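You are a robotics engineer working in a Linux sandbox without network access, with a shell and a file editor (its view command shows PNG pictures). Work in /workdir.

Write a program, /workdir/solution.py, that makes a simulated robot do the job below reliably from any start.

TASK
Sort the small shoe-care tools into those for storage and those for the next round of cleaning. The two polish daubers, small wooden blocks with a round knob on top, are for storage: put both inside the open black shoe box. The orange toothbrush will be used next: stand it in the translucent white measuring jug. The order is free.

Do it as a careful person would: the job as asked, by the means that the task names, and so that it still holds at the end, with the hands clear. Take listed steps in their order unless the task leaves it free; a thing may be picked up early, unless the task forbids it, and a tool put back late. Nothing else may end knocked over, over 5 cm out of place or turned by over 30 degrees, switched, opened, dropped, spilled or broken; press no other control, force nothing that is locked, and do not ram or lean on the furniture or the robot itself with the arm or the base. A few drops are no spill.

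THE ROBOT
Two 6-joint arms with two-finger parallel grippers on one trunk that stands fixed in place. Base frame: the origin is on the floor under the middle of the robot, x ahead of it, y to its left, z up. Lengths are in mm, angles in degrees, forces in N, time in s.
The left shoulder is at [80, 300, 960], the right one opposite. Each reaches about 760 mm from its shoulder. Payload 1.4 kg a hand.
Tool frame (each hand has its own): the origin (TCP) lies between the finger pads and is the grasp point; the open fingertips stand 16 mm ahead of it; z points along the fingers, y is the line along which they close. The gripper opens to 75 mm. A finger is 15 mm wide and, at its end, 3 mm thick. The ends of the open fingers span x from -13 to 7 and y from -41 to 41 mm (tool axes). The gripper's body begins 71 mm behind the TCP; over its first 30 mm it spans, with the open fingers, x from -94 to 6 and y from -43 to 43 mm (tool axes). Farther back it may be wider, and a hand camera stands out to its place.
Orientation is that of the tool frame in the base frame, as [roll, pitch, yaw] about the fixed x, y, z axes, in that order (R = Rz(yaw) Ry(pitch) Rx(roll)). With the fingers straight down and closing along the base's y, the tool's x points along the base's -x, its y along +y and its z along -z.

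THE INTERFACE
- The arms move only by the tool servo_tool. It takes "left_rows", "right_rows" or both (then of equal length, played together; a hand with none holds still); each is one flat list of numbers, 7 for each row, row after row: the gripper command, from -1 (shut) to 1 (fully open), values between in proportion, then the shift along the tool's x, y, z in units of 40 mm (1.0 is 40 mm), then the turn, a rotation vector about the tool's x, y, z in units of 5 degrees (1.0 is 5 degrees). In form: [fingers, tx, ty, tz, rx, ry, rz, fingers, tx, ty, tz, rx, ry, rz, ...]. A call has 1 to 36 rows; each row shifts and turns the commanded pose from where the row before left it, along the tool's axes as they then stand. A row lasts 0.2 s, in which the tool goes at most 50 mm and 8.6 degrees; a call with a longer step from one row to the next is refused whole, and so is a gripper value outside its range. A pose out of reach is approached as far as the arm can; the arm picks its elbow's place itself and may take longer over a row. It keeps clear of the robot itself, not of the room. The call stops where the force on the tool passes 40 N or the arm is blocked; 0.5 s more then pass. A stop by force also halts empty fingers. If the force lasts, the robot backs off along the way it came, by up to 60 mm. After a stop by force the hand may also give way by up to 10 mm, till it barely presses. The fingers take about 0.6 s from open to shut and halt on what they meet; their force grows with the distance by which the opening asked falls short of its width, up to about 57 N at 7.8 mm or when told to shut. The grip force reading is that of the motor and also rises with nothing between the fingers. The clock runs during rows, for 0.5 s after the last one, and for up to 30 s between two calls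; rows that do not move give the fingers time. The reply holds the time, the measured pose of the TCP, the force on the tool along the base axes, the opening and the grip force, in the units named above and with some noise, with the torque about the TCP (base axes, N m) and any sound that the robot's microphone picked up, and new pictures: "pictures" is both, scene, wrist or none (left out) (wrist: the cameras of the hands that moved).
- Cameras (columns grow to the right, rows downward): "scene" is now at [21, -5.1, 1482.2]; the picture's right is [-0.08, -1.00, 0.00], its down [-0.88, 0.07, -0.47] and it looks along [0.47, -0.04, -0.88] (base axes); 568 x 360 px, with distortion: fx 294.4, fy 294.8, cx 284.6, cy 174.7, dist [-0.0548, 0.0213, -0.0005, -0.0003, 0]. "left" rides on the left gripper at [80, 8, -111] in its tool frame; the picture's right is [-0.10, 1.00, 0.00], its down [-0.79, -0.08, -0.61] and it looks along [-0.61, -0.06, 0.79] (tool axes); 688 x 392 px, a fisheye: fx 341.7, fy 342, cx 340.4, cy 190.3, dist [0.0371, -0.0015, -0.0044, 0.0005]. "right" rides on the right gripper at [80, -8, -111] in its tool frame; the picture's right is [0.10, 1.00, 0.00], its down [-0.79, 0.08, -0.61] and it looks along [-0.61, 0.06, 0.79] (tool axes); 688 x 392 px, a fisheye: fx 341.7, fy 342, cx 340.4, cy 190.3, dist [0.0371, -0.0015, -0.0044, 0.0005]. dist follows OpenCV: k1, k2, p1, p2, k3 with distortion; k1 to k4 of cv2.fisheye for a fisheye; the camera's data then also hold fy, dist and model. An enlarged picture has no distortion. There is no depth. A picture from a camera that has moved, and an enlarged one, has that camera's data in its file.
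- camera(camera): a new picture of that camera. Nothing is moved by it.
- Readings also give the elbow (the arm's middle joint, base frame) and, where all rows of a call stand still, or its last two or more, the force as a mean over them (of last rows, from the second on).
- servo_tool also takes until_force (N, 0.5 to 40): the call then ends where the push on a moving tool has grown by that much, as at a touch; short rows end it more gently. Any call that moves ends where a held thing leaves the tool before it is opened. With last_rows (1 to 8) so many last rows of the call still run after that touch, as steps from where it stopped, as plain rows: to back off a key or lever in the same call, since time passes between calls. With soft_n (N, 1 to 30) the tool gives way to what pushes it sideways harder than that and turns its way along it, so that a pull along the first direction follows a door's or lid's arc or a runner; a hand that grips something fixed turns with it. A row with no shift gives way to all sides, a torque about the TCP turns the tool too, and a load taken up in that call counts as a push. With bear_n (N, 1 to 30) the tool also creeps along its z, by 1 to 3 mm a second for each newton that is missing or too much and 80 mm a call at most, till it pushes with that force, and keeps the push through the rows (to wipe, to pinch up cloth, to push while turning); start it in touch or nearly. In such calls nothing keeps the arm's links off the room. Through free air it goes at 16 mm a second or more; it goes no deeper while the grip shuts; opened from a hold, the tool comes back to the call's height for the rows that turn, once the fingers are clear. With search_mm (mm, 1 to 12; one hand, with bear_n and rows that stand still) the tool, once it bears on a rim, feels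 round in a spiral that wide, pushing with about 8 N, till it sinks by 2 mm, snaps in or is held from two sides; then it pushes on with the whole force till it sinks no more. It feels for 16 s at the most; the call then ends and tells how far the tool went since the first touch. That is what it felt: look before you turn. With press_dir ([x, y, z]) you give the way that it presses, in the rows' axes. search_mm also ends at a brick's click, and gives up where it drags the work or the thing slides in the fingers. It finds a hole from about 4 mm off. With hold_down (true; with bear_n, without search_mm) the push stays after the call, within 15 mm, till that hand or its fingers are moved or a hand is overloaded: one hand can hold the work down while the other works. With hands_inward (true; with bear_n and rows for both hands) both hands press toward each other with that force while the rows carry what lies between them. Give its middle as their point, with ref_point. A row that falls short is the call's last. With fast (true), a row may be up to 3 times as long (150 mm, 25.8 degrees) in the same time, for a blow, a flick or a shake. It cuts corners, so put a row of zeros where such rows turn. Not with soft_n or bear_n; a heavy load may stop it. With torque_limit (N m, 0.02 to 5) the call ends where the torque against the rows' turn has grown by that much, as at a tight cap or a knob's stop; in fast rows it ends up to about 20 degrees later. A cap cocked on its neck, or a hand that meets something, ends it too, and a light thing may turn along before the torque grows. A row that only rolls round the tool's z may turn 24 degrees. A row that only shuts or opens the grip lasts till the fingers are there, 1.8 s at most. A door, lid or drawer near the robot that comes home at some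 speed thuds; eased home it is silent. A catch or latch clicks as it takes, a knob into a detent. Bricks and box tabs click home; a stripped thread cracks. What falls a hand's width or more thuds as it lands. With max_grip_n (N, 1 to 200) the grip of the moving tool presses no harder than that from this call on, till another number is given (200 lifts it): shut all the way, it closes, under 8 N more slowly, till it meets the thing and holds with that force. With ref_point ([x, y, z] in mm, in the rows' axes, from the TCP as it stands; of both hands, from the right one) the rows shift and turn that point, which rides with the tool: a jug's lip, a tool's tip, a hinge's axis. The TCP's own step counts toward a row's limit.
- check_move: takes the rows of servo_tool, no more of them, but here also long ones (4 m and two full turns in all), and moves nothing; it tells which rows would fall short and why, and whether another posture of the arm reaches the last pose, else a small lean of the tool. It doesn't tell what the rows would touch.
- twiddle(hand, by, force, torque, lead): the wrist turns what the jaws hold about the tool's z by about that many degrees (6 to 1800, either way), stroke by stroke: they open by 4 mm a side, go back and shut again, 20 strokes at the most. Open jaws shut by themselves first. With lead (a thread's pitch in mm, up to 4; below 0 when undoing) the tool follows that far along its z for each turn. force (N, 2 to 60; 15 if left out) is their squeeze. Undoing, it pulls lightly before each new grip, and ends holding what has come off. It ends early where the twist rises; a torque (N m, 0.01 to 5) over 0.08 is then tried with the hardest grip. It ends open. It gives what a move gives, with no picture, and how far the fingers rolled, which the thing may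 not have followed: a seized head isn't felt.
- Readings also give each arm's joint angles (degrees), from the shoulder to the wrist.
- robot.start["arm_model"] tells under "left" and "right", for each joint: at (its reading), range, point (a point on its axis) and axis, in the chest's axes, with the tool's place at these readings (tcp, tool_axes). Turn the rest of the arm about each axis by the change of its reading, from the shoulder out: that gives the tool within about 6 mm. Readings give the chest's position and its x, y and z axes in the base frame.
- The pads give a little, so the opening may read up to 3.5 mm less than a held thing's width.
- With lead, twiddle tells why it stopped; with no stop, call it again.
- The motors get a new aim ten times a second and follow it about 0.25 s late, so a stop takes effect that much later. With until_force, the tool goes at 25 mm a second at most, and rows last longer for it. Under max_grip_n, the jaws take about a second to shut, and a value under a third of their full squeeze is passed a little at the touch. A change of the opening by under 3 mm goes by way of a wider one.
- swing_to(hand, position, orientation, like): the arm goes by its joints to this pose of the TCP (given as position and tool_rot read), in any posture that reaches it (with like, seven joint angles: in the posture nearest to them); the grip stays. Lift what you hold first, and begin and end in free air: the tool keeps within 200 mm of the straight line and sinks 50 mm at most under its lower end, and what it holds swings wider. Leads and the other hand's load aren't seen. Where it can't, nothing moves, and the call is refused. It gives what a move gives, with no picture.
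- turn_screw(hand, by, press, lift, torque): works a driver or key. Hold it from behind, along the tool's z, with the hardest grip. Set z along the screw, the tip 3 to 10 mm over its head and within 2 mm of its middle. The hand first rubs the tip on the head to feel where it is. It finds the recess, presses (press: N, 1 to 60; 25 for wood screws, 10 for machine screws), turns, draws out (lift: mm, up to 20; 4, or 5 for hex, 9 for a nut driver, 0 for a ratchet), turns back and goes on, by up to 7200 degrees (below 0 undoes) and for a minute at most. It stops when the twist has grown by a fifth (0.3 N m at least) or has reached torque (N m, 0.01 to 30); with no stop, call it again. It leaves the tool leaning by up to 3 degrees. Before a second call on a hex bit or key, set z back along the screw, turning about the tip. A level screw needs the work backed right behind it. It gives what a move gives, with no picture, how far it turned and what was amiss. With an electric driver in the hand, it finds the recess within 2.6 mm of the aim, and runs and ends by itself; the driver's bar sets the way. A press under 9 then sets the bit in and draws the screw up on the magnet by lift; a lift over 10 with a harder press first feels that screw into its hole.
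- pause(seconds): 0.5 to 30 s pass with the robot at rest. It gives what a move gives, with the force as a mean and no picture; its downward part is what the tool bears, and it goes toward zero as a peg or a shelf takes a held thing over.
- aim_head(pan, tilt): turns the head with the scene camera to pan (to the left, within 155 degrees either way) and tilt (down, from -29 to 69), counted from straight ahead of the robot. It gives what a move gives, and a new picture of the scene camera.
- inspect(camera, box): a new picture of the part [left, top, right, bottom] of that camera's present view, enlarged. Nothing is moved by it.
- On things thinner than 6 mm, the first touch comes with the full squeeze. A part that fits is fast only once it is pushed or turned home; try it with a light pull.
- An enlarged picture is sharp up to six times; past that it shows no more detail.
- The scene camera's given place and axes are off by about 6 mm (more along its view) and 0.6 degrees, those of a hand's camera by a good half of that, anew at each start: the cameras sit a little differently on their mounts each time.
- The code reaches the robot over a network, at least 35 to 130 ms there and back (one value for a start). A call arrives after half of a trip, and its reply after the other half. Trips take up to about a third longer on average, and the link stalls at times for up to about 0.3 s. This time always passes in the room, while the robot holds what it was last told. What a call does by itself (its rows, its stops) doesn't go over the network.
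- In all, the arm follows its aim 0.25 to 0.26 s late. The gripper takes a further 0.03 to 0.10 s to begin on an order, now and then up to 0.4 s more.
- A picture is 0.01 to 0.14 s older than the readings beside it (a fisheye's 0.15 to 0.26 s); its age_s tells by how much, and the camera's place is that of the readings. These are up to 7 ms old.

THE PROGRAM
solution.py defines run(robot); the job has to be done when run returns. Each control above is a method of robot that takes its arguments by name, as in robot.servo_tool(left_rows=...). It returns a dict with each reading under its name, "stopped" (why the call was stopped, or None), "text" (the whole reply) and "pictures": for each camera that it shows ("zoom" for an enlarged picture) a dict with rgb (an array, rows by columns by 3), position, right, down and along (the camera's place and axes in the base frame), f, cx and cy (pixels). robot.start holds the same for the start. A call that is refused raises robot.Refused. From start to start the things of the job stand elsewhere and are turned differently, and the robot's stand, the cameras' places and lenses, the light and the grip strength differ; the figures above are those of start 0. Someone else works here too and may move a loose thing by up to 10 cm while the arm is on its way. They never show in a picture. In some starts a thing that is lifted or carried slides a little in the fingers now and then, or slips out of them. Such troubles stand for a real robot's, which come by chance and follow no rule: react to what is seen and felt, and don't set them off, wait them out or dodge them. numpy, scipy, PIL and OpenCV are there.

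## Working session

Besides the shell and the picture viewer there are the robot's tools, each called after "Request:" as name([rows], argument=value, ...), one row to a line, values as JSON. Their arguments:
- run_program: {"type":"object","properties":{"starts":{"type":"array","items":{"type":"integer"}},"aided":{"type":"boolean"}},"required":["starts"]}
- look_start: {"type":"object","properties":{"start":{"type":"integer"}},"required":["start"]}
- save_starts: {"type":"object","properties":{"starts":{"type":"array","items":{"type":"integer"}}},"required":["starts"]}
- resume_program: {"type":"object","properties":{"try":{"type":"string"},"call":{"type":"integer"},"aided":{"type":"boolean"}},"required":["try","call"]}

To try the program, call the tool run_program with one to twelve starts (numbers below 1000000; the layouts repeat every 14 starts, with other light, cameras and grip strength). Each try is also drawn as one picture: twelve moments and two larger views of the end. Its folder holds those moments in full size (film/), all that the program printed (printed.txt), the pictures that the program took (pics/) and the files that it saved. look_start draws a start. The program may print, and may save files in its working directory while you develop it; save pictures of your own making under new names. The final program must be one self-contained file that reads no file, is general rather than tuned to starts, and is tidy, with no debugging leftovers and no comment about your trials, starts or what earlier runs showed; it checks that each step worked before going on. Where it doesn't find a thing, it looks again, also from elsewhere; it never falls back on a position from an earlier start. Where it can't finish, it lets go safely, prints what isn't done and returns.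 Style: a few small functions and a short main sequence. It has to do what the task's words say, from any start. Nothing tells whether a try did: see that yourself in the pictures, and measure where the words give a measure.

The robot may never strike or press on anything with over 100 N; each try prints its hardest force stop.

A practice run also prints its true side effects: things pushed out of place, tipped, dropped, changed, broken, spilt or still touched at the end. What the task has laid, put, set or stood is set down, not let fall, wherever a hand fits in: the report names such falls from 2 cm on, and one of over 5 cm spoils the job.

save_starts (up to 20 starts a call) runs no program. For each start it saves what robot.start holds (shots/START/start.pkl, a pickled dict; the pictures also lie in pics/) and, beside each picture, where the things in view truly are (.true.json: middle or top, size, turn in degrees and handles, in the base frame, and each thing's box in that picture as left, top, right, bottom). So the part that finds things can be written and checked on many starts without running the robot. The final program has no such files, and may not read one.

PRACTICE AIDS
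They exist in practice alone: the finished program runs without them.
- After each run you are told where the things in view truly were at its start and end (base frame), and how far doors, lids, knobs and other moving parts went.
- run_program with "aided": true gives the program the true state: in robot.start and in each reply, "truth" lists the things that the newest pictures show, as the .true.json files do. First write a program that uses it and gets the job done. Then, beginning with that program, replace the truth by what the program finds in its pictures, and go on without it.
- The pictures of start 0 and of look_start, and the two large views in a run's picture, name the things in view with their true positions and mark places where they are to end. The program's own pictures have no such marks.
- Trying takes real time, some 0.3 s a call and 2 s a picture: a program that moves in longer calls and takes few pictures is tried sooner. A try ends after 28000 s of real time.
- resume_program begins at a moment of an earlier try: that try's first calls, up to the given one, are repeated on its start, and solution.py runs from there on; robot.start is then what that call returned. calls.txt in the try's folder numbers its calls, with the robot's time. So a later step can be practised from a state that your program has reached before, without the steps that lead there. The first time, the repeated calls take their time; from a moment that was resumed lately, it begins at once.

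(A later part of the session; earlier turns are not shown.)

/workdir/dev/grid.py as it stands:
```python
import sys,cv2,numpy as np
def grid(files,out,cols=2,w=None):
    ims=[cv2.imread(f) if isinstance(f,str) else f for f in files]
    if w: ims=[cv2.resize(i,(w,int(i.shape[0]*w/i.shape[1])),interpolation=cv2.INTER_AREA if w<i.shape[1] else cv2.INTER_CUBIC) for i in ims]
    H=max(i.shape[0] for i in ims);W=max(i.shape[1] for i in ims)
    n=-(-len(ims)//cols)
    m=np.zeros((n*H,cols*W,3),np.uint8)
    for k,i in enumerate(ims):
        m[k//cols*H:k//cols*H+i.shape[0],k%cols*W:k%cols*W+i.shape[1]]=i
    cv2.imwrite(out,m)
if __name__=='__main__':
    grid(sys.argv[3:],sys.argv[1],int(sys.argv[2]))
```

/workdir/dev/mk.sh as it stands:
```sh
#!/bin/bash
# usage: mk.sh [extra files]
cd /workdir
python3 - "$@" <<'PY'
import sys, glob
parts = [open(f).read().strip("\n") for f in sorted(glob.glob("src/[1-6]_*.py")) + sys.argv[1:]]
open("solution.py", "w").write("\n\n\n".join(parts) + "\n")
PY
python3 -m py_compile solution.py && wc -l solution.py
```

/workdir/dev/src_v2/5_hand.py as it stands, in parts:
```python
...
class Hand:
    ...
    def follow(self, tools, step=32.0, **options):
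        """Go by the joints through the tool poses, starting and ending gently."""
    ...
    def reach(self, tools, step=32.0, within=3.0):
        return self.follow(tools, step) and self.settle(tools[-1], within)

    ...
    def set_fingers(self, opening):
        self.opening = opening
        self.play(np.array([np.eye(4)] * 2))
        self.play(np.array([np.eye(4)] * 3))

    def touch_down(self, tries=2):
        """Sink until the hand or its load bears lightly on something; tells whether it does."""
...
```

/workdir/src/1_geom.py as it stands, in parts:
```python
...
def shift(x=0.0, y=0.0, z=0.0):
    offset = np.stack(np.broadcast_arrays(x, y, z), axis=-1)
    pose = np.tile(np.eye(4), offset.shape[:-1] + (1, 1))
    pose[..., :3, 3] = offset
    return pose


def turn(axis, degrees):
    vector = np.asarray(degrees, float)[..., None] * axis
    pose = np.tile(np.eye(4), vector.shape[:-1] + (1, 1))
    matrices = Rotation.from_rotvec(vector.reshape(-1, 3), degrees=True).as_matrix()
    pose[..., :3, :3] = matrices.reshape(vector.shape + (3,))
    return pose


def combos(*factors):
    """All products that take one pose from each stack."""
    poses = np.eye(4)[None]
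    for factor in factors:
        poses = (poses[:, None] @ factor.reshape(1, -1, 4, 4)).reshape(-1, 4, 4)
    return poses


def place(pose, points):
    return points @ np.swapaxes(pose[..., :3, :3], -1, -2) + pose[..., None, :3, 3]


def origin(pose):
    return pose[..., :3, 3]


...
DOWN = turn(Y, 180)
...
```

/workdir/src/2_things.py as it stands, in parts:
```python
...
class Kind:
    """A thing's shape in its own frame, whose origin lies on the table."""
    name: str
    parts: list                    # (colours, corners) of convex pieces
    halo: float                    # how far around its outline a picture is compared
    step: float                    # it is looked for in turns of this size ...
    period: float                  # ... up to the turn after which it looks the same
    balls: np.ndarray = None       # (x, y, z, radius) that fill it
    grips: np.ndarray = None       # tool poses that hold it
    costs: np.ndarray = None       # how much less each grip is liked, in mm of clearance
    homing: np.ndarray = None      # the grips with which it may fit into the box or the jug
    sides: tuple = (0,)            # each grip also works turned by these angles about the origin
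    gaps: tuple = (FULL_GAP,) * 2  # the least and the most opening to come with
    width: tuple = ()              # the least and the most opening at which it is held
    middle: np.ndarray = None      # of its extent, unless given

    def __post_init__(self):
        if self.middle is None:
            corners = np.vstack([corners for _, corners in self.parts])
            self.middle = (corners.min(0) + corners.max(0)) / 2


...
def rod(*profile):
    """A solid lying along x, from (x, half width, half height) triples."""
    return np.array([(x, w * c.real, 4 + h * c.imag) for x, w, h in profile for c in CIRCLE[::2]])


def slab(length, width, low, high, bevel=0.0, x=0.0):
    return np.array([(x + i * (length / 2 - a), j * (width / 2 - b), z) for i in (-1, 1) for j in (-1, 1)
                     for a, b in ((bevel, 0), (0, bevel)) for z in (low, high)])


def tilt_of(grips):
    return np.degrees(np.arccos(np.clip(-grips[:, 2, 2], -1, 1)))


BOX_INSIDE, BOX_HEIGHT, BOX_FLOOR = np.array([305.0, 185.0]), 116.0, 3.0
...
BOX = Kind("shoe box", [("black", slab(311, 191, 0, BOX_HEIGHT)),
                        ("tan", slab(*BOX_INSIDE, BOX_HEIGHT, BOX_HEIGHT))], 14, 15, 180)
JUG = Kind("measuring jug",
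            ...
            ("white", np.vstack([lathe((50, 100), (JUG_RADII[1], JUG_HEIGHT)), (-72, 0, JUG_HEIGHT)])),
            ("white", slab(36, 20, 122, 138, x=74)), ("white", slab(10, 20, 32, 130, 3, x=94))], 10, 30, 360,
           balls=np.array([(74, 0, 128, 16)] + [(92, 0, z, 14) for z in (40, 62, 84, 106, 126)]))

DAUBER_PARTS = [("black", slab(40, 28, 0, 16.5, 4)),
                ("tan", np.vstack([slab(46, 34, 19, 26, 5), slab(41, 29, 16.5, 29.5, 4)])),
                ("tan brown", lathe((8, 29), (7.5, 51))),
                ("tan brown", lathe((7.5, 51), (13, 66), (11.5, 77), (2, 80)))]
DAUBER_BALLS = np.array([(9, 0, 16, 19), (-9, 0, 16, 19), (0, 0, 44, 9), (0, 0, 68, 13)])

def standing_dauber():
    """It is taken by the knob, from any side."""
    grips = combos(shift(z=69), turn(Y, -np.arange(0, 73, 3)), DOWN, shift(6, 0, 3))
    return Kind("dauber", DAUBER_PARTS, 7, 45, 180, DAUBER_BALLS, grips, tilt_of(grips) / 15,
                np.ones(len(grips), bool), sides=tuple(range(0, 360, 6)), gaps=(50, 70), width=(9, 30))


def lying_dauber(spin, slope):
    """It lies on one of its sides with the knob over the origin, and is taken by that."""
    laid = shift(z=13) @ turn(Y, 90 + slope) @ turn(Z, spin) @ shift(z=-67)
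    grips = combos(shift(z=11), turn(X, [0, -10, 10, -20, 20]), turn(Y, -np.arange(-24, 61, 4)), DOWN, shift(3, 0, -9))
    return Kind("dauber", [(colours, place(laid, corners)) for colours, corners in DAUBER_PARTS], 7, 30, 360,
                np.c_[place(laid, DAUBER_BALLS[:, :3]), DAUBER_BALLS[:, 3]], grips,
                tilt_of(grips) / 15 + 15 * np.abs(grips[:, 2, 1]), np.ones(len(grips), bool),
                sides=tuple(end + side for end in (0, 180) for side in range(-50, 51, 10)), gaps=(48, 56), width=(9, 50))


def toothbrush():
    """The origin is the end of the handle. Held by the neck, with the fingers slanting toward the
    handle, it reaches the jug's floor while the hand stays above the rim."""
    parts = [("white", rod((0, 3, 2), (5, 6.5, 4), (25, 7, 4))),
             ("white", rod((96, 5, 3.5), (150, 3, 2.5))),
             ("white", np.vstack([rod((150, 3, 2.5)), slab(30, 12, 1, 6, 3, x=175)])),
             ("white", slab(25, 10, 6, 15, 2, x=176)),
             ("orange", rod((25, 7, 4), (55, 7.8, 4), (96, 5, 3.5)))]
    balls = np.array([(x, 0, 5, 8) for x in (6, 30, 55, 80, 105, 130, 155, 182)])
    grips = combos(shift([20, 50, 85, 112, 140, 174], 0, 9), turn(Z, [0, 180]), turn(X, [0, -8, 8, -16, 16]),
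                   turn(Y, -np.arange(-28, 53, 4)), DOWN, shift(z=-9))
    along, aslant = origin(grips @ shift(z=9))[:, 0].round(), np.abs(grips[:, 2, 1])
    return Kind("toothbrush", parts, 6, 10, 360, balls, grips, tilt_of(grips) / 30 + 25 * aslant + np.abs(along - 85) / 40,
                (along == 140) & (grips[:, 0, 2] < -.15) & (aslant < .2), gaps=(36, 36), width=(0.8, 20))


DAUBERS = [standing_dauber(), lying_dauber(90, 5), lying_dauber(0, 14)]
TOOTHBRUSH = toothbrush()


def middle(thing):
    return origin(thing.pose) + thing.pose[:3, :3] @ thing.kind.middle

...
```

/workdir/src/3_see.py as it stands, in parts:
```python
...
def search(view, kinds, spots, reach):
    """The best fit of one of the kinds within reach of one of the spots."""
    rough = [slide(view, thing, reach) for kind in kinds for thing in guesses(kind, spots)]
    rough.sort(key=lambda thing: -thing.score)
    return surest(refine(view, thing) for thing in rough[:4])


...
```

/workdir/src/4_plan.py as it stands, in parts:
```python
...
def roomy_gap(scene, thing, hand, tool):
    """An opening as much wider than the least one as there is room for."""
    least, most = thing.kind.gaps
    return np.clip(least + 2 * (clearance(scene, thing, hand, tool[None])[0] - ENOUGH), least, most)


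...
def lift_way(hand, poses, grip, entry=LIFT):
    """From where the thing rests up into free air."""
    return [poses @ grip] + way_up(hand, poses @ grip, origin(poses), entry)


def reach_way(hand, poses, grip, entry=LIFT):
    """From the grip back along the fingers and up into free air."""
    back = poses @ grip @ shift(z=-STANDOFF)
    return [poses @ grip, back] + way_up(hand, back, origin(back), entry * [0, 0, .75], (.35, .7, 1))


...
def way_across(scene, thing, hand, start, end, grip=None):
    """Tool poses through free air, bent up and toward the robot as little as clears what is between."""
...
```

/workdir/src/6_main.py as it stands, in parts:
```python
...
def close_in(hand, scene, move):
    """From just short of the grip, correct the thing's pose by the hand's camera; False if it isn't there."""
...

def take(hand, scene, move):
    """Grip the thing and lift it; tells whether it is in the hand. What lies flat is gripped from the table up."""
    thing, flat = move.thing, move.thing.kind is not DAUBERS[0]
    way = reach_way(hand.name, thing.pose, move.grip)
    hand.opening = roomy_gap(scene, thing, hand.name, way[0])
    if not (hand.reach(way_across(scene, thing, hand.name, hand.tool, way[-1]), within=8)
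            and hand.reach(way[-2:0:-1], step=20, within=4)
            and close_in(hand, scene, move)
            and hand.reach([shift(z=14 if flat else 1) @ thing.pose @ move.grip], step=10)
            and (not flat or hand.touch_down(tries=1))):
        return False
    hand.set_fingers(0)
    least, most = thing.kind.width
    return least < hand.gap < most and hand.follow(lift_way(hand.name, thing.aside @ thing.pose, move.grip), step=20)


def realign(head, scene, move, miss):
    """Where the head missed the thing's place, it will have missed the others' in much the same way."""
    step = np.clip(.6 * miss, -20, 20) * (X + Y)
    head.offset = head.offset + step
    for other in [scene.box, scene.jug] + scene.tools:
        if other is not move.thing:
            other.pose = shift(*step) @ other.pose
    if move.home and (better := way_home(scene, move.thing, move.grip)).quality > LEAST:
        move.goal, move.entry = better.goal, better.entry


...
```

```bash
cd /workdir && grep -n "" runs/015_start143/trace.txt | sed -n '45,175p' | cut -c1-190; ls runs/015_start143/pics | tr '\n' ' '
```

```text
45:  take True gap 23.6
46:   l 9   t 89.8 at [491, 282, 964] gap 23.6 F [3, 0, 1] want [491, 284, 961] sp 126 
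47:  bring True gap 23.6
48:  aim True [495, 283, 753]
49:   l 10   t 94.7 at [494, 285, 844] gap 23.6 F [-1, 0, 3] want [491, 284, 834] sp 154 
50:   l 2   t 95.7 at [492, 284, 837] gap 23.6 F [0, 0, 2] want [492, 284, 837] sp 155 
51:   l 20 bear  t 100.3 at [497, 284, 813] gap 23.6 F [-2, 0, 4] 
52:  lower True dz -3 gap 23.6
53:   l 1   t 101.3 at [494, 284, 805] gap 68.4 F [-1, 1, 1] 
54:   l 2   t 102.3 at [494, 284, 805] gap 68.4 F [0, 0, 1] 
55:   l 10   t 104.9 at [491, 285, 937] gap 68.4 F [-1, -1, -2] want [494, 284, 950] sp 133 
56:   l 9   t 107.4 at [372, 381, 1122] gap 68.4 F [3, 0, 0] want [370, 380, 1120] sp 80 
57:survey sho[570, 282]/-1:0.82 mea[490, -237]/125:0.96 too[621, -17]/0:0.94 inbox dau[511, 294]/61:0.80 dau[641, 284]/76:0.78 injug 0 edge 398.0 offset [4, -2, 0]
58: M l too -> [423, 131] Q15 tilt 40 aslant 0.0
59:   l 18   t 122.4 at [538, -16, 929] gap 35.3 F [-9, 10, -2] want [535, -18, 917] sp 32 
60:   l 2   t 123.4 at [536, -18, 924] gap 35.3 F [1, 0, 2] want [536, -17, 920] sp 31 
61:   l 7   t 125.4 at [534, -17, 808] gap 35.3 F [0, 0, 2] want [535, -18, 808] sp 60 
62:  sight [2, -5, -5] 1.05
63:   l 3   t 127.5 at [540, -22, 792] gap 35.3 F [-6, 4, 1] want [542, -23, 797] sp 52 
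64:   l 2   t 128.5 at [540, -22, 793] gap 35.3 F [-6, 4, 2] want [541, -23, 796] sp 53 
65:   l 2   t 129.5 at [541, -23, 793] gap 35.3 F [7, -5, -1] want [541, -23, 796] sp 53 
66:   l 2   t 130.5 at [541, -23, 792] gap 35.3 F [2, -1, 0] want [542, -23, 796] sp 53 
67:   l 5   t 132.2 at [571, -28, 785] gap 35.3 F [-12, 9, 2] want [572, -23, 775] sp 31 
68:   l 2   t 133.2 at [573, -23, 778] gap 35.3 F [3, -4, 0] want [572, -24, 777] sp 31 
69:   l 2   t 134.2 at [572, -23, 777] gap 35.3 F [-2, 1, 1] want [572, -23, 776] sp 31 
70:   l 20 bear  t 138.8 at [573, -24, 766] gap 35.3 F [-5, 2, 7] 
71:   l 1   t 139.8 at [575, -28, 765] gap 14.1 F [-6, 3, 5] 
72:   l 2   t 140.8 at [575, -28, 765] gap 14.1 F [-3, 3, 5] 
73:   l 10   t 143.4 at [586, -9, 885] gap 14.1 F [5, -4, 0] want [588, -12, 920] sp 21 
74:  take True gap 14.1
75:   l 10   t 146.1 at [452, 98, 915] gap 14.1 F [1, -2, -1] want [452, 97, 911] sp 164 
76:  bring True gap 14.1
77:   l 10   t 148.7 at [455, 96, 794] gap 14.1 F [1, 0, 2] want [452, 97, 784] sp 139 
78:   l 2   t 149.7 at [451, 98, 783] gap 14.1 F [-4, 1, 2] want [452, 97, 787] sp 140 
79:   l 20 bear  t 154.3 at [458, 95, 766] gap 14.1 F [-4, 1, 7] 
80:  lower True dz 1 gap 14.1
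81:   l 1   t 155.4 at [463, 97, 768] gap 35.7 F [-3, 2, 5] 
82:   l 2   t 156.4 at [463, 97, 768] gap 35.7 F [-2, 2, 6] 
83:   l 10   t 158.9 at [456, 99, 890] gap 35.7 F [1, -1, -3] want [463, 97, 913] sp 164 
84:   l 14   t 162.4 at [374, 380, 1121] gap 35.7 F [-1, -2, -6] want [370, 380, 1120] sp 80 
85:survey sho[570, 278]/-1:0.83 mea[490, -240]/125:0.96 too[497, 55]/-54:0.94 inbox dau[511, 291]/31:0.83 dau[644, 281]/46:0.80 injug 0 edge 402.0 offset [5, -5, 0]
86: M l too -> [471, 131] Q25 tilt 24 aslant 0.0
87:   l 15   t 177.0 at [513, 43, 936] gap 35.7 F [-3, 2, 0] want [508, 40, 926] sp 25 
88:   l 2   t 178.0 at [510, 42, 926] gap 35.7 F [-5, 3, -1] want [509, 40, 929] sp 24 
89:   l 7   t 180.0 at [508, 38, 822] gap 35.7 F [4, 0, 2] want [508, 40, 817] sp 60 
90:   l 2   t 181.0 at [506, 39, 816] gap 35.7 F [-3, 2, 1] want [508, 39, 819] sp 60 
91:  sight [-13, -2, 0] 0.92
92:   l 3   t 183.4 at [497, 36, 803] gap 35.7 F [8, -4, -2] want [498, 35, 810] sp 69 
93:   l 2   t 184.4 at [496, 36, 803] gap 35.7 F [6, -3, -1] want [497, 35, 808] sp 69 
94:   l 2   t 185.4 at [497, 35, 807] gap 35.7 F [5, -2, -1] want [497, 35, 808] sp 70 
95:  sight [-1, 3, 2] 0.93
96:   l 2   t 187.6 at [496, 37, 812] gap 35.7 F [-2, 2, -2] want [497, 38, 812] sp 71 
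97:   l 5   t 189.2 at [508, 24, 796] gap 35.7 F [-1, 1, 1] want [508, 23, 783] sp 59 
98:   l 2   t 190.3 at [509, 22, 786] gap 35.7 F [-10, 6, 1] want [508, 23, 786] sp 58 
99:   l 2   t 191.3 at [510, 22, 785] gap 35.7 F [-2, 2, 1] want [508, 23, 784] sp 58 
100:   l 20 bear  t 195.9 at [511, 22, 768] gap 35.7 F [-1, 2, 7] 
101:   l 1   t 196.9 at [509, 18, 768] gap 6.5 F [-1, 1, 7] 
102:   l 2   t 197.9 at [509, 18, 768] gap 6.5 F [-1, 1, 6] 
103:   l 9  STOP 6 (left hand): the held thing left the tool; the commanded pose is now the  t 199.6 at [504, 22, 817] gap 0.0 F [1, 1, 0] want [508, 23, 924] sp 20 
104:  take False gap 0.0
105:   l 1   t 200.6 at [504, 23, 817] gap 36.1 F [0, -1, 1] 
106:   l 2   t 201.6 at [503, 23, 817] gap 36.1 F [0, 0, 2] 
107:   l 10   t 204.2 at [503, 23, 948] gap 36.1 F [-4, 3, -3] want [503, 23, 962] sp 14 
108:   l 15   t 207.8 at [370, 380, 1123] gap 36.1 F [1, -1, 3] want [370, 380, 1120] sp 80 
109:survey sho[570, 279]/-1:0.83 mea[490, -240]/125:0.97 too[512, 79]/-56:0.93 inbox dau[511, 290]/28:0.80 dau[643, 280]/-27:0.80 injug 0 edge 402.0 offset [5, -5, 0]
110: M l too -> [435, 127] Q20 tilt 16 aslant 0.28
111:   l 14   t 222.1 at [494, 80, 933] gap 36.1 F [-9, 6, -2] want [491, 78, 929] sp 21 
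112:   l 7   t 224.1 at [493, 79, 825] gap 36.1 F [4, -3, 1] want [491, 78, 821] sp 30 
113:   l 2   t 225.1 at [490, 79, 818] gap 36.1 F [1, 0, 1] want [492, 78, 822] sp 30 
114:  sight [-14, 2, -3] 1.01
115:   l 3   t 227.5 at [478, 83, 801] gap 36.1 F [9, -6, -3] want [479, 80, 810] sp 44 
116:   l 2   t 228.5 at [478, 80, 806] gap 36.1 F [5, -3, -1] want [479, 81, 808] sp 45 
117:  sight [0, 0, 0] 1.01
118:   l 2   t 230.9 at [478, 80, 809] gap 36.1 F [5, -4, -2] want [479, 81, 810] sp 44 
119:   l 5   t 232.5 at [490, 86, 790] gap 36.1 F [-6, 4, 1] want [490, 88, 779] sp 44 
120:   l 2   t 233.5 at [492, 86, 785] gap 36.1 F [4, -3, 0] want [490, 87, 782] sp 43 
121:   l 2   t 234.5 at [490, 88, 778] gap 36.1 F [-8, 5, 2] want [490, 87, 780] sp 43 
122:   l 20 bear  t 239.1 at [491, 87, 766] gap 36.1 F [-2, 1, 6] 
123:   l 1   t 240.1 at [495, 85, 767] gap 0.0 F [-2, 0, 5] 
124:   l 2   t 241.0 at [495, 85, 767] gap 0.0 F [-3, 0, 5] 
125:  take False gap 0.0
126:   l 1   t 242.2 at [497, 86, 767] gap 35.7 F [-2, 0, 6] 
127:   l 2   t 243.2 at [497, 86, 767] gap 35.7 F [-2, 1, 5] 
128:   l 10   t 245.8 at [494, 89, 885] gap 36.1 F [-6, 4, -2] want [497, 86, 912] sp 22 
129:   l 15   t 249.4 at [369, 382, 1122] gap 36.1 F [5, -1, 4] want [370, 380, 1120] sp 80 
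130:survey sho[570, 278]/-1:0.83 mea[490, -240]/125:0.96 too[519, 83]/-60:0.94 inbox dau[511, 291]/31:0.82 dau[644, 281]/-43:0.80 injug 0 edge 402.0 offset [5, -5, 0]
131: M l too -> [435, 147] Q19 tilt 24 aslant 0.0
132:   l 16   t 263.4 at [549, 38, 934] gap 36.1 F [-6, 3, -1] want [545, 36, 926] sp 16 
133:   l 2   t 264.4 at [545, 37, 930] gap 36.1 F [-4, 3, -1] want [546, 37, 928] sp 15 
134:   l 7   t 266.4 at [544, 36, 821] gap 36.1 F [5, -2, 0] want [545, 36, 817] sp 23 
135:  sight [-14, -2, 2] 0.88
136:   l 3   t 268.8 at [530, 32, 801] gap 36.1 F [7, -3, -1] want [533, 31, 812] sp 33 
137:   l 2   t 269.8 at [532, 31, 803] gap 36.1 F [12, -6, -3] want [532, 31, 809] sp 34 
138:   l 2   t 270.8 at [532, 31, 810] gap 36.1 F [6, -2, -1] want [533, 31, 810] sp 33 
139:  sight [1, 2, -1] 0.88
140:   l 2   t 273.0 at [533, 32, 810] gap 36.1 F [-2, 0, -2] want [534, 33, 811] sp 33 
141:   l 5   t 274.6 at [550, 16, 796] gap 36.1 F [-10, 5, 0] want [544, 16, 782] sp 21 
142:   l 3   t 275.9 at [545, 16, 785] gap 36.1 F [-13, 7, 2] want [545, 16, 785] sp 20 
143:   l 2   t 276.9 at [540, 19, 774] gap 36.1 F [-11, 7, 0] want [544, 16, 782] sp 21 
144:   l 2   t 277.9 at [543, 16, 776] gap 36.1 F [-1, 2, -1] want [543, 17, 780] sp 23 
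145:   l 20 bear  t 282.4 at [548, 13, 769] gap 36.1 F [0, 0, 6] 
146:   l 1   t 283.6 at [546, 11, 768] gap 11.4 F [-1, 0, 6] 
147:   l 2   t 284.6 at [546, 11, 768] gap 11.4 F [-1, 1, 6] 
148:   l 11  STOP 11 (left hand): the held thing left the tool; the commanded pose is now the t 287.9 at [530, 2, 917] gap 0.0 F [0, 1, 0] want [530, 1, 946] sp 19 
149:  take False gap 0.0
150:   l 1   t 288.9 at [530, 2, 918] gap 36.1 F [1, 0, 0] 
151:   l 2   t 289.9 at [530, 2, 918] gap 36.1 F [0, 0, -1] 
152:   l 10   t 292.4 at [530, 3, 1056] gap 36.1 F [-5, 3, -4] want [530, 2, 1062] sp 15 
153:   l 15   t 296.1 at [373, 378, 1123] gap 36.1 F [3, 0, 3] want [370, 380, 1120] sp 80 
154:survey sho[570, 278]/-1:0.83 mea[490, -240]/125:0.96 too[533, 52]/-70:0.91 inbox dau[511, 290]/34:0.83 dau[644, 281]/-43:0.80 injug 0 edge 402.0 offset [5, -5, 0]
155: M r too -> [511, 131] Q19 tilt 29 aslant -0.28
156:   r 21   t 311.4 at [527, 27, 929] gap 36.1 F [-12, -8, -4] want [523, 32, 924] sp 20 
157:   r 7   t 313.4 at [524, 34, 821] gap 36.1 F [1, 0, 2] want [523, 32, 815] sp 38 
158:   r 2   t 314.4 at [521, 32, 810] gap 36.1 F [-9, -6, 0] want [523, 32, 817] sp 38 
159:   r 2   t 315.4 at [523, 32, 811] gap 36.1 F [1, 1, 0] want [523, 32, 814] sp 39 
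160:  sight [-18, 71, -25] 0.78
161:  take False gap 36.1
162:   r 1   t 317.4 at [521, 31, 809] gap 50.9 F [-4, -3, 0] 
163:   r 2   t 318.4 at [521, 31, 809] gap 50.9 F [-4, -3, 0] 
164:   r 10   t 321.0 at [521, 31, 948] gap 50.9 F [-4, -2, -3] want [521, 31, 954] sp 20 
165:   r 21   t 325.8 at [370, -380, 1122] gap 50.9 F [5, -2, 5] want [370, -380, 1120] sp 80 
166:survey sho[570, 278]/-1:0.83 mea[490, -240]/125:0.96 too[533, 52]/-70:0.91 inbox dau[511, 291]/31:0.84 dau[644, 281]/46:0.80 injug 0 edge 402.0 offset [5, -5, 0]
167: M l too -> [491, 131] Q19 tilt 32 aslant 0.0
168:   l 17   t 339.8 at [548, 18, 923] gap 36.1 F [-10, 5, -2] want [548, 10, 922] sp 25 
169:   l 2   t 340.8 at [550, 10, 924] gap 36.1 F [-1, 0, 1] want [548, 12, 922] sp 25 
170:   l 7   t 342.8 at [549, 8, 816] gap 36.1 F [0, 0, 3] want [548, 10, 813] sp 29 
171:  sight [-19, -8, -3] 0.66
172:   l 4   t 345.4 at [525, -1, 784] gap 36.1 F [7, -3, -2] want [531, -3, 803] sp 41 
173:   l 3   t 346.6 at [530, -3, 801] gap 36.1 F [6, -3, -1] want [529, -2, 798] sp 44 
174:  sight [2, 2, -2] 0.65
175:   l 2   t 348.9 at [531, -2, 801] gap 36.1 F [-4, 3, -1] want [532, -1, 801] sp 41 
000_left.json 000_left.png 000_right.json 000_right.png 000_scene.json 000_scene.png 006_scene.json 006_scene.png 007_zoom.json 007_zoom.png 008_zoom.json 008_zoom.png 009_zoom.json 009_zoom.png 011_zoom.json 011_zoom.png 016_left.json 016_left.png 027_scene.json 027_scene.png 028_zoom.json 028_zoom.png 038_scene.json 038_scene.png 039_zoom.json 039_zoom.png 040_zoom.json 040_zoom.png 041_zoom.json 041_zoom.png 047_left.json 047_left.png 061_scene.json 061_scene.png 062_zoom.json 062_zoom.png 072_scene.json 072_scene.png 073_zoom.json 073_zoom.png 074_zoom.json 074_zoom.png 079_left.json 079_left.png 093_left.json 093_left.png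 104_scene.json 104_scene.png 105_zoom.json 105_zoom.png 106_zoom.json 106_zoom.png 112_left.json 112_left.png 116_left.json 116_left.png 131_scene.json 131_scene.png 132_zoom.json 132_zoom.png 133_zoom.json 133_zoom.png 138_left.json 138_left.png 141_left.json 141_left.png 155_scene.json 155_scene.png 156_zoom.json 156_zoom.png 157_zoom.json 157_zoom.png 162_left.json 162_left.png 166_left.json 166_left.png 181_scene.json 181_scene.png 182_zoom.json 182_zoom.png 183_zoom.json 183_zoom.png 189_right.json 189_right.png 194_scene.json 194_scene.png 195_zoom.json 195_zoom.png 196_zoom.json 196_zoom.png 200_left.json 200_left.png 204_left.json 204_left.png 213_left.json 213_left.png 223_scene.json 223_scene.png 224_zoom.json 224_zoom.png 225_zoom.json 225_zoom.png 230_right.json 230_right.png 232_right.json 232_right.png 243_right.json 243_right.png 245_scene.json 245_scene.png 246_zoom.json 246_zoom.png 254_scene.json 254_scene.png 255_zoom.json 255_zoom.png 256_zoom.json 256_zoom.png 
```

```bash
cd /workdir && cat dev/vis.py
```

```text
import sys,json,time,os,pickle,glob
os.environ['OMP_NUM_THREADS']='1';os.environ['OPENBLAS_NUM_THREADS']='1'
sys.path.insert(0,'dev')
from grid import grid
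exec(''.join(open(f'src/{n}').read() for n in ('1_geom.py','2_things.py','3_see.py','4_plan.py'))+open('dev/stub.py').read())
cv2.setNumThreads(1)
def logs(pat='runs/00[568]_*'):
    for d in sorted(glob.glob(pat)):
        if os.path.exists(d+'/log.pkl'): yield d.split('/')[1],pickle.load(open(d+'/log.pkl','rb'))
def show(view,things,k=1,im=None,col=(0,255,0)):
    if im is None: im=cv2.resize(np.ascontiguousarray(view.camera['rgb'][...,::-1]),None,fx=k,fy=k,interpolation=cv2.INTER_CUBIC)
    for t in things:
        for c,p in view.outlines(t):
            cv2.polylines(im,[cv2.convexHull(((p+.5)*k*16-8).astype(np.int32))],True,col,1,cv2.LINE_AA,4)
        if t.score: cv2.putText(im,f'{t.score:.2f}',tuple(map(int,view.project(middle(t))*k+(15,0))),0,.5,(0,255,255),1,cv2.LINE_AA)
    return im
def yaw(t): return np.degrees(np.arctan2(t.pose[1,0],t.pose[0,0]))
def err(t,true):
    p=t.kind.period
    return f'{t.kind.name[:3]}{DAUBERS.index(t.kind) if t.kind in DAUBERS else ""} {t.score:.2f} ({middle(t)[0]-middle(true)[0]:.0f},{middle(t)[1]-middle(true)[1]:.0f},{(yaw(t)-yaw(true)+p/2)%p-p/2:.0f})'
def load(f):
    p=json.load(open(f.replace('.png','.json'))); p['rgb']=cv2.imread(f.replace('.json','.png'))[...,::-1].copy(); return p
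def aim_point(p,z=790):
    e=np.array(p['position']);h,w=p['rgb'].shape[:2]
    d=np.array(p['along'])+np.array(p['right'])*(w/2-p['cx'])/p['f']+np.array(p['down'])*(h/2-p['cy'])/p['f']
    return e+d*(z-e[2])/d[2]
SP=origin(combos(shift([480,660]),shift(y=np.arange(-450,451,180))))
WP=np.array([600.,30,800])
def overviews(run):
    return [f for f in sorted(glob.glob(run+'/pics/*_zoom.json')) if json.load(open(f))['f']<700]
```

```bash
cd /workdir && cat dev/grid.py; python3 - <<'E'
import cv2,numpy as np
d='runs/015_start143/pics/'
names=['112_left','116_left','138_left','141_left','162_left','166_left','189_right','204_left','213_left']
ims=[]
for n in names:
    im=cv2.imread(d+n+'.png'); im=im[20:392,120:600].copy(); cv2.putText(im,n,(5,20),0,.6,(0,255,255),2); ims.append(im)
cv2.imwrite('pics/s143.png',np.vstack([np.hstack(ims[i:i+3]) for i in (0,3,6)]))
E
```

```text
import sys,cv2,numpy as np
def grid(files,out,cols=2,w=None):
    ims=[cv2.imread(f) if isinstance(f,str) else f for f in files]
    if w: ims=[cv2.resize(i,(w,int(i.shape[0]*w/i.shape[1])),interpolation=cv2.INTER_AREA if w<i.shape[1] else cv2.INTER_CUBIC) for i in ims]
    H=max(i.shape[0] for i in ims);W=max(i.shape[1] for i in ims)
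    n=-(-len(ims)//cols)
    m=np.zeros((n*H,cols*W,3),np.uint8)
    for k,i in enumerate(ims):
        m[k//cols*H:k//cols*H+i.shape[0],k%cols*W:k%cols*W+i.shape[1]]=i
    cv2.imwrite(out,m)
if __name__=='__main__':
    grid(sys.argv[3:],sys.argv[1],int(sys.argv[2]))
```

View /workdir/pics/s143.png

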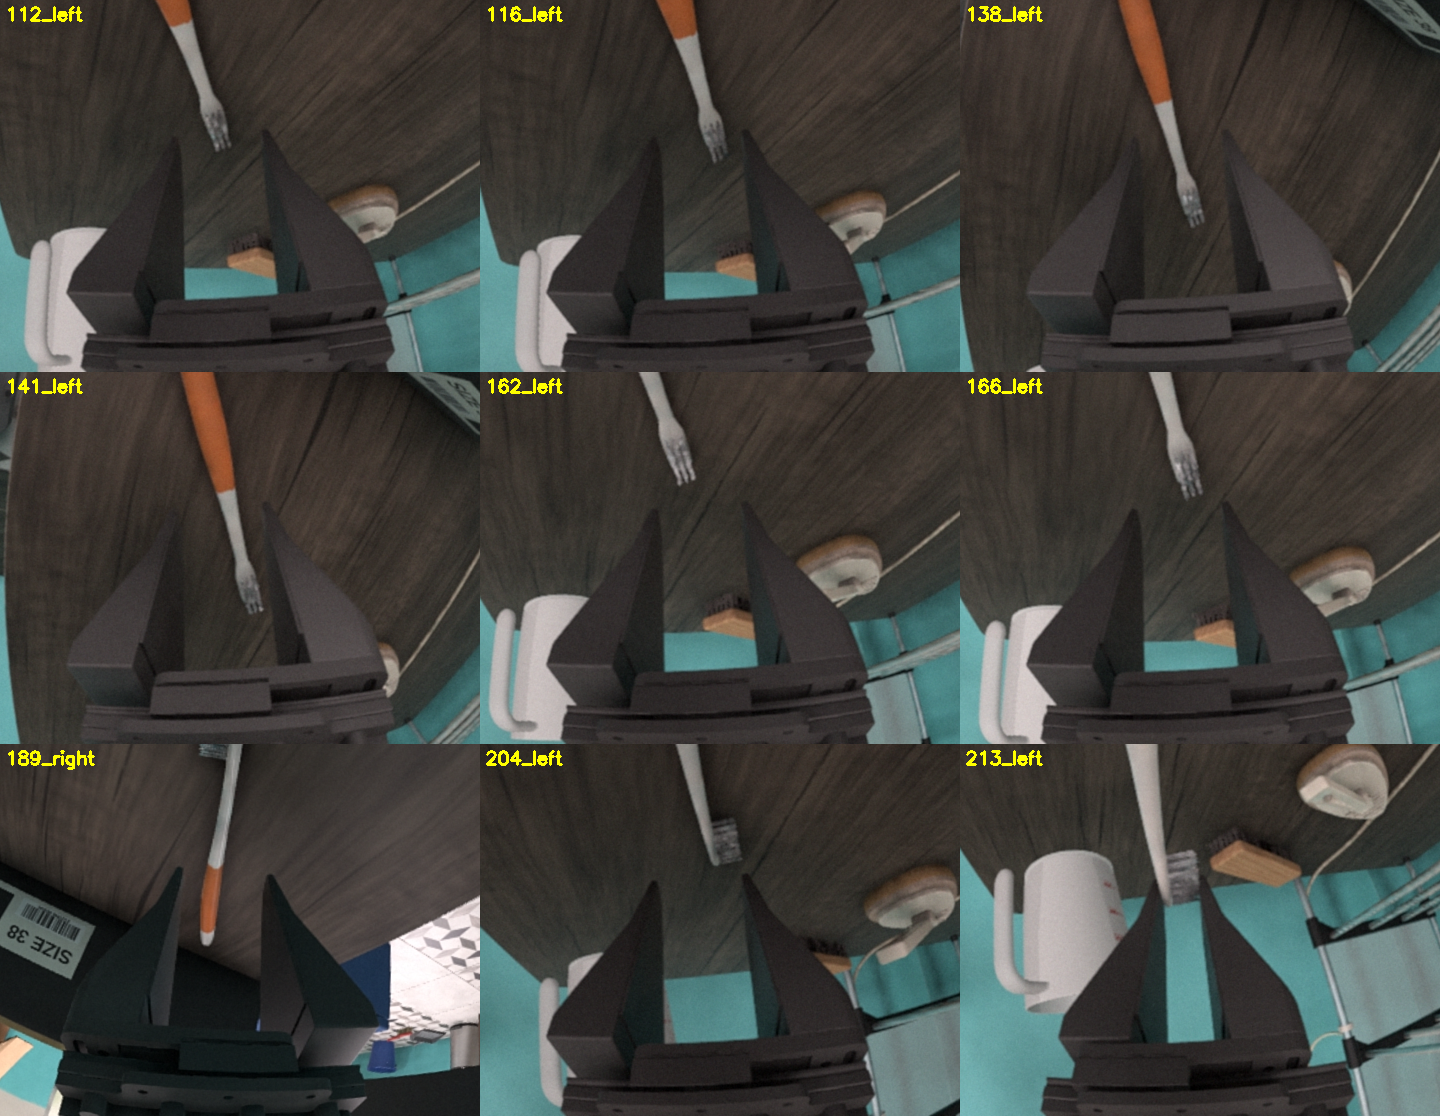

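```bash
cd /workdir && cat > dev/grips.py <<'E'
import glob,re,sys,collections
rows=[]
for f in sorted(glob.glob('runs/0*/trace.txt')):
    if int(f.split('/')[1][:3])<int(sys.argv[1]): continue
    cur=None
    for l in open(f):
        if l.startswith(' M'):
            w=l.split(); cur=dict(run=f.split('/')[1],hand=w[1],what=w[2],to=w[4] if w[4] in('box','jug') else 'tab',tilt=None,aslant=None,gap=None,lost=None,closed=False,sight=True); rows.append(cur)
            m=re.search(r'tilt (-?\d+)',l); cur['tilt']=m and int(m[1]); m=re.search(r'aslant (\S+)',l); cur['aslant']=m and float(m[1]); st=0
        elif cur and re.match(r'\s+[lr] \d',l):
            gap=float(re.search(r'gap (\S+)',l)[1]); n=int(l.split()[1])
            if n==1 and not cur['closed'] and st==0 and gap<32: cur['closed']=True; cur['gap']=gap
            if 'held thing left' in l and not cur['lost']: cur['lost']=('bear ' if 'bear' in l else '')+['take','bring','lower','end'][min(st,3)]+re.search(r'at (\[.*?\])',l)[1]
        elif cur and l.startswith('  take'): st=1
        elif cur and l.startswith('  bring'): st=2
        elif cur and l.startswith('  lower'): st=3
c=collections.defaultdict(lambda:[0,0,0])
for r in rows:
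    if not r['closed']: continue
    k=(r['what'],r['hand'],r['to'],'thin' if r['gap']<9 else 'thick','asl' if abs(r['aslant'] or 0)>.1 else '')
    c[k][0]+=1; c[k][1]+=r['gap']<.8; c[k][2]+=bool(r['lost'])
    if r['gap']<.8 or r['lost']: print(r['run'],*k,r['tilt'],r['aslant'],r['gap'],r['lost'])
for k in sorted(c): print(k,'n, empty, lost',c[k])
E
python3 dev/grips.py 0
```

```text
013_start118 too r tab thin  8 0.0 0.0 None
014_start136 too r jug thin  24 0.0 0.0 None
015_start143 too l tab thin  24 0.0 6.5 take[504, 22, 817]
015_start143 too l tab thin asl 16 0.28 0.0 None
015_start143 too l tab thick  24 0.0 11.4 take[530, 2, 917]
015_start145 too r jug thin asl 21 -0.14 6.2 bear lower[562, -204, 876]
('dau', 'l', 'box', 'thick', '') n, empty, lost [72, 0, 0]
('dau', 'l', 'tab', 'thick', '') n, empty, lost [2, 0, 0]
('dau', 'r', 'tab', 'thick', '') n, empty, lost [6, 0, 0]
('too', 'l', 'tab', 'thick', '') n, empty, lost [7, 0, 1]
('too', 'l', 'tab', 'thick', 'asl') n, empty, lost [1, 0, 0]
('too', 'l', 'tab', 'thin', '') n, empty, lost [1, 0, 1]
('too', 'l', 'tab', 'thin', 'asl') n, empty, lost [1, 1, 0]
('too', 'r', 'jug', 'thick', '') n, empty, lost [1, 0, 0]
('too', 'r', 'jug', 'thin', '') n, empty, lost [30, 1, 0]
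('too', 'r', 'jug', 'thin', 'asl') n, empty, lost [6, 0, 1]
('too', 'r', 'tab', 'thick', '') n, empty, lost [8, 0, 0]
('too', 'r', 'tab', 'thick', 'asl') n, empty, lost [1, 0, 0]
('too', 'r', 'tab', 'thin', '') n, empty, lost [4, 1, 0]
('too', 'r', 'tab', 'thin', 'asl') n, empty, lost [1, 0, 0]
```

```bash
cd /workdir && python3 - <<'E'
p='src/6_main.py'
s=open(p).read()
old=s[s.index("def take(hand"):s.index("def realign")]
new='''def grasp(hand, thing):
    """Shut the fingers; tells whether they hold the thing. What lies flat is gripped from the table up,
    which is felt for once more when they are nearly shut, as the lower fingertip rises on its way in."""
    for opening in (16, 0) if thing.kind.flat else (0,):
        if thing.kind.flat and not hand.touch_down(tries=1):
            return False
        hand.set_fingers(opening)
    least, most = thing.kind.width
    return least < hand.gap < most


def take(hand, scene, move):
    """Come up to the thing, grip it and lift it; tells whether it is in the hand."""
    thing = move.thing
    way = reach_way(hand.name, thing.pose, move.grip)
    hand.opening = roomy_gap(scene, thing, hand.name, way[0])
    return (hand.reach(way_across(scene, thing, hand.name, hand.tool, way[-1]), within=8)
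            and hand.reach(way[-2:0:-1], step=20, within=4)
            and close_in(hand, scene, move)
            and hand.reach([shift(z=14 if thing.kind.flat else 1) @ thing.pose @ move.grip], step=10)
            and grasp(hand, thing)
            and hand.follow(lift_way(hand.name, thing.aside @ thing.pose, move.grip), step=20))


'''
s=s.replace(old,new); open(p,'w').write(s)

p='src/2_things.py'
s=open(p).read()
s=s.replace("""    middle: np.ndarray = None      # of its extent, unless given
""","""    flat: bool = False             # whether it is gripped right at the table
    middle: np.ndarray = None      # of its extent, unless given
""")
old=s[s.index("def standing_dauber"):s.index("DAUBERS = [")]
new='''def standing_dauber():
    """It is taken by the knob, from any side."""
    grips = combos(shift(z=69), turn(Y, -np.arange(0, 73, 3)), DOWN, shift(6, 0, 3))
    return Kind("dauber", DAUBER_PARTS, halo=7, step=45, period=180, balls=DAUBER_BALLS, grips=grips,
                costs=tilt_of(grips) / 15, homing=np.ones(len(grips), bool), sides=tuple(range(0, 360, 6)),
                gaps=(50, 70), width=(9, 30))


def lying_dauber(spin, slope):
    """It lies on one of its sides with the knob over the origin, and is taken by that."""
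    laid = shift(z=13) @ turn(Y, 90 + slope) @ turn(Z, spin) @ shift(z=-67)
    parts = [(colours, place(laid, corners)) for colours, corners in DAUBER_PARTS]
    balls = np.c_[place(laid, DAUBER_BALLS[:, :3]), DAUBER_BALLS[:, 3]]
    grips = combos(shift(z=11), turn(X, [0, -10, 10, -20, 20]), turn(Y, -np.arange(-24, 61, 4)), DOWN, shift(3, 0, -9))
    sides = tuple(end + side for end in (0, 180) for side in range(-50, 51, 10))
    return Kind("dauber", parts, halo=7, step=30, period=360, balls=balls, grips=grips,
                costs=tilt_of(grips) / 15 + 15 * np.abs(grips[:, 2, 1]), homing=np.ones(len(grips), bool),
                sides=sides, gaps=(48, 56), width=(9, 50), flat=True)


def toothbrush():
    """The origin is the end of the handle. It is held best near its middle; but only held by the neck,
    with the fingers slanting toward the handle, does it reach the jug's floor from above the rim."""
    parts = [("white", rod((0, 3, 2), (5, 6.5, 4), (25, 7, 4))),
             ("white", rod((96, 5, 3.5), (150, 3, 2.5))),
             ("white", np.vstack([rod((150, 3, 2.5)), slab(30, 12, 1, 6, 3, x=175)])),
             ("white", slab(25, 10, 6, 15, 2, x=176)),
             ("orange", rod((25, 7, 4), (55, 7.8, 4), (96, 5, 3.5)))]
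    balls = np.array([(x, 0, 5, 8) for x in (6, 30, 55, 80, 105, 130, 155, 182)])
    grips = combos(shift([20, 50, 85, 112, 140, 174], 0, 9), turn(Z, [0, 180]), turn(X, [0, -8, 8, -16, 16]),
                   turn(Y, -np.arange(-28, 53, 4)), DOWN, shift(z=-9))
    along, aslant = origin(grips @ shift(z=9))[:, 0].round(), np.abs(grips[:, 2, 1])
    homing = (along == 140) & (grips[:, 0, 2] < -.15) & (aslant < .2)
    return Kind("toothbrush", parts, halo=6, step=10, period=360, balls=balls, grips=grips,
                costs=tilt_of(grips) / 30 + 25 * aslant + ((along - 70) / 32) ** 2, homing=homing,
                gaps=(36, 36), width=(0.8, 20), flat=True)


'''
s=s.replace(old,new)
s=s.replace('''("tan", slab(*BOX_INSIDE, BOX_HEIGHT, BOX_HEIGHT))], 14, 15, 180)''','''("tan", slab(*BOX_INSIDE, BOX_HEIGHT, BOX_HEIGHT))], halo=14, step=15, period=180)''')
s=s.replace('''("white", slab(10, 20, 32, 130, 3, x=94))], 10, 30, 360,
           balls=''','''("white", slab(10, 20, 32, 130, 3, x=94))],
           halo=10, step=30, period=360,
           balls=''')
open(p,'w').write(s)
E
grep -n "costs" src/4_plan.py; cat dev/stub.py
```

```text
130:    """Poses on the box's floor with their entry vectors and costs; the middle is liked best."""
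169:    poses, entries, costs = places_in_jug(home) if home.kind is JUG else places_in_box(home)
170:    quality = rate(scene, thing, hand, poses, grip, entries) - costs
185:    taking = rate(scene, thing, hand, thing.pose, grips, aside=thing.aside) - thing.kind.costs[numbers]
210:        taking = rate(scene, thing, hand, poses, grips[i], aside=np.eye(4)) - kind.costs[numbers[i]]
231:        taking = rate(scene, thing, hand, thing.pose, grips, aside=thing.aside) - kind.costs[numbers]
233:            putting = np.minimum(worth, rate(scene, thing, hand, poses, grips[i]) - kind.costs[numbers[i]])
np.set_printoptions(precision=1,suppress=True,linewidth=190)
def from_truth(truth):
    sc=Scene([]); cl=[]; things=[]; edge=450
    for t in truth:
        n=t['name'];x,y=t['centre'][:2]
        if 'yaw' not in t:
            if 'scrubber handle' in n: cl+=[(x,y,785,30),(x+40,y-20,780,40),(x+90,y-45,775,35)]; edge=x-761+448
            continue
        P=shift(x,y,TABLE)@turn(Z,t['yaw'])
        if 'dauber' in n:
            things.append(Thing(DAUBERS[0],P))
            if t.get('tilt',0)>30: print('TOPPLED',t)
        if n=='toothbrush': things.append(Thing(TOOTHBRUSH,P@shift(-95)))
        if n=='shoe box': sc.box=Thing(BOX,P)
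        if n=='measuring jug': sc.jug=Thing(JUG,P@shift(-14))
        if n=='wooden shoe brush': cl+=[(*origin(P@shift(d,0,15)),27) for d in (-50,0,50)]
        if n=='toothbrush' and t['centre'][2]>790: things.pop(); 
    for t in things:
        (sc.in_box if past_box_wall(sc.box,origin(t.pose))<0 else sc.loose).append(t)
    G=np.stack(np.indices(MAP_SHAPE),-1)*MAP_CELL+MAP_CORNER
    sc.clutter=np.maximum(np.min([norm(G-c[:2])-c[3] for c in np.array(cl+[(0,0,0,0)])],0),0); sc.edge=edge
    return sc
def desc(hand,T):
    z=T[:3,2]
    return f"{hand} p{np.round(origin(T))} tilt {np.degrees(np.arccos(-z[2])):.0f} az {np.degrees(np.arctan2(z[1],z[0])):.0f} yz {np.degrees(np.arcsin(T[2,1])):.0f} sp {solve_arm(hand,T)[1]:.0f}"
def dmove(m):
    return f'{m.thing.kind.name} Q {m.quality:.0f} {"home" if m.home else "DETOUR"} '+desc(m.hand,m.thing.pose@m.grip)+' -> '+desc('',m.goal@m.grip,) if 0 else f'{m.thing.kind.name} Q {m.quality:.0f} {"home" if m.home else "DETOUR"} '+desc(m.hand,m.thing.pose@m.grip)+' -> '+desc(m.hand,m.goal@m.grip)[len(m.hand):]
```

```bash
cd /workdir && grep -n "flat" src/*.py | cut -c1-150 && dev/mk.sh && python3 dev/tp.py $(seq 0 13) | awk '{printf "%s %s Q%s %s | ", $1, $3, $(NF>0?5:0), $6; if (++n%4==0) print ""}' | cut -c1-200
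```

```text
src/2_things.py:18:    flat: bool = False             # whether it is gripped right at the table
src/2_things.py:116:                sides=sides, gaps=(48, 56), width=(9, 50), flat=True)
src/2_things.py:134:                gaps=(36, 36), width=(0.8, 20), flat=True)
src/4_plan.py:31:    flat = centres.reshape(-1, 3)
src/4_plan.py:32:    squares = (flat ** 2).sum(1)[:, None] - 2 * flat @ balls[:, :3].T + (balls[:, :3] ** 2).sum(1)
src/4_plan.py:112:    live = np.flatnonzero(quality > 0)
src/4_plan.py:116:        live = np.flatnonzero(quality > LEAST)
src/4_plan.py:183:    grips, numbers = from_all_sides(thing.kind, np.flatnonzero(thing.kind.homing))
src/4_plan.py:223:    better = np.flatnonzero(worth > max(worth[0] + 3, LEAST))
src/6_main.py:114:    """Shut the fingers; tells whether they hold the thing. What lies flat is gripped from the table up,
src/6_main.py:116:    for opening in (16, 0) if thing.kind.flat else (0,):
src/6_main.py:117:        if thing.kind.flat and not hand.touch_down(tries=1):
src/6_main.py:132:            and hand.reach([shift(z=14 if thing.kind.flat else 1) @ thing.pose @ move.grip], step=10)
1125 solution.py
0 dauber Q27 home | 0 dauber Q19 home | 0 toothbrush Q18 DETOUR | 0 toothbrush Q22 home | 
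1 dauber Q25 home | 1 dauber Q27 home | 1 toothbrush Q15 home | 2 dauber Q14 home | 
2 dauber Q25 home | 2 toothbrush Q15 home | 3 dauber Q23 home | 3 dauber Q24 home | 
3 toothbrush Q15 DETOUR | 3 toothbrush Q17 home | 4 dauber Q20 home | 4 dauber Q27 home | 
4 toothbrush Q22 home | 5 dauber Q26 home | 5 dauber Q10 home | 5 toothbrush Q8 DETOUR | 
5 toothbrush Q20 DETOUR | 5 toothbrush Q22 home | 6 dauber Q27 home | 6 toothbrush Q15 DETOUR | 
6 toothbrush Q22 home | 6 dauber Q15 DETOUR | 6 dauber Q26 home | 7 dauber Q24 home | 
7 toothbrush Q19 home | 7 dauber Q4 DETOUR | 7 dauber Q21 home | 8 dauber Q15 home | 
8 dauber Q24 home | 8 toothbrush Q21 DETOUR | 8 toothbrush Q22 home | 9 dauber Q19 home | 
9 dauber Q26 home | 9 toothbrush Q20 home | 10 dauber Q25 home | 10 toothbrush Q21 DETOUR | 
10 toothbrush Q22 home | 10 dauber Q13 home | 11 dauber Q20 home | 11 dauber Q25 home | 
11 toothbrush Q15 home | 12 dauber Q23 home | 12 dauber Q18 home | 12 toothbrush Q15 home | 
13 dauber Q25 home | 13 dauber Q26 home | 13 toothbrush Q15 home | 
```

```bash
cd /workdir && timeout 560 python3 dev/mc.py t 60
```

```text
ok 57 of 60 lowQ 4 moves 1.8 time 5.15310443242391
True 19 k [578. -86.] yaw 112 room 1 [-3, 15]
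False 21 k [ 631. -397.] yaw -133 room 3 []
False 24 k [630.  16.] yaw -143 room 14 []
True 42 k [ 505. -218.] yaw 34 room 24 [2, 21, 22]
False 52 k [674. -19.] yaw -6 room 5 []
True 55 k [ 561. -238.] yaw 29 room 21 [-1, 19]
True 59 k [597. -76.] yaw 67 room 55 [-1, 22, 22]
```

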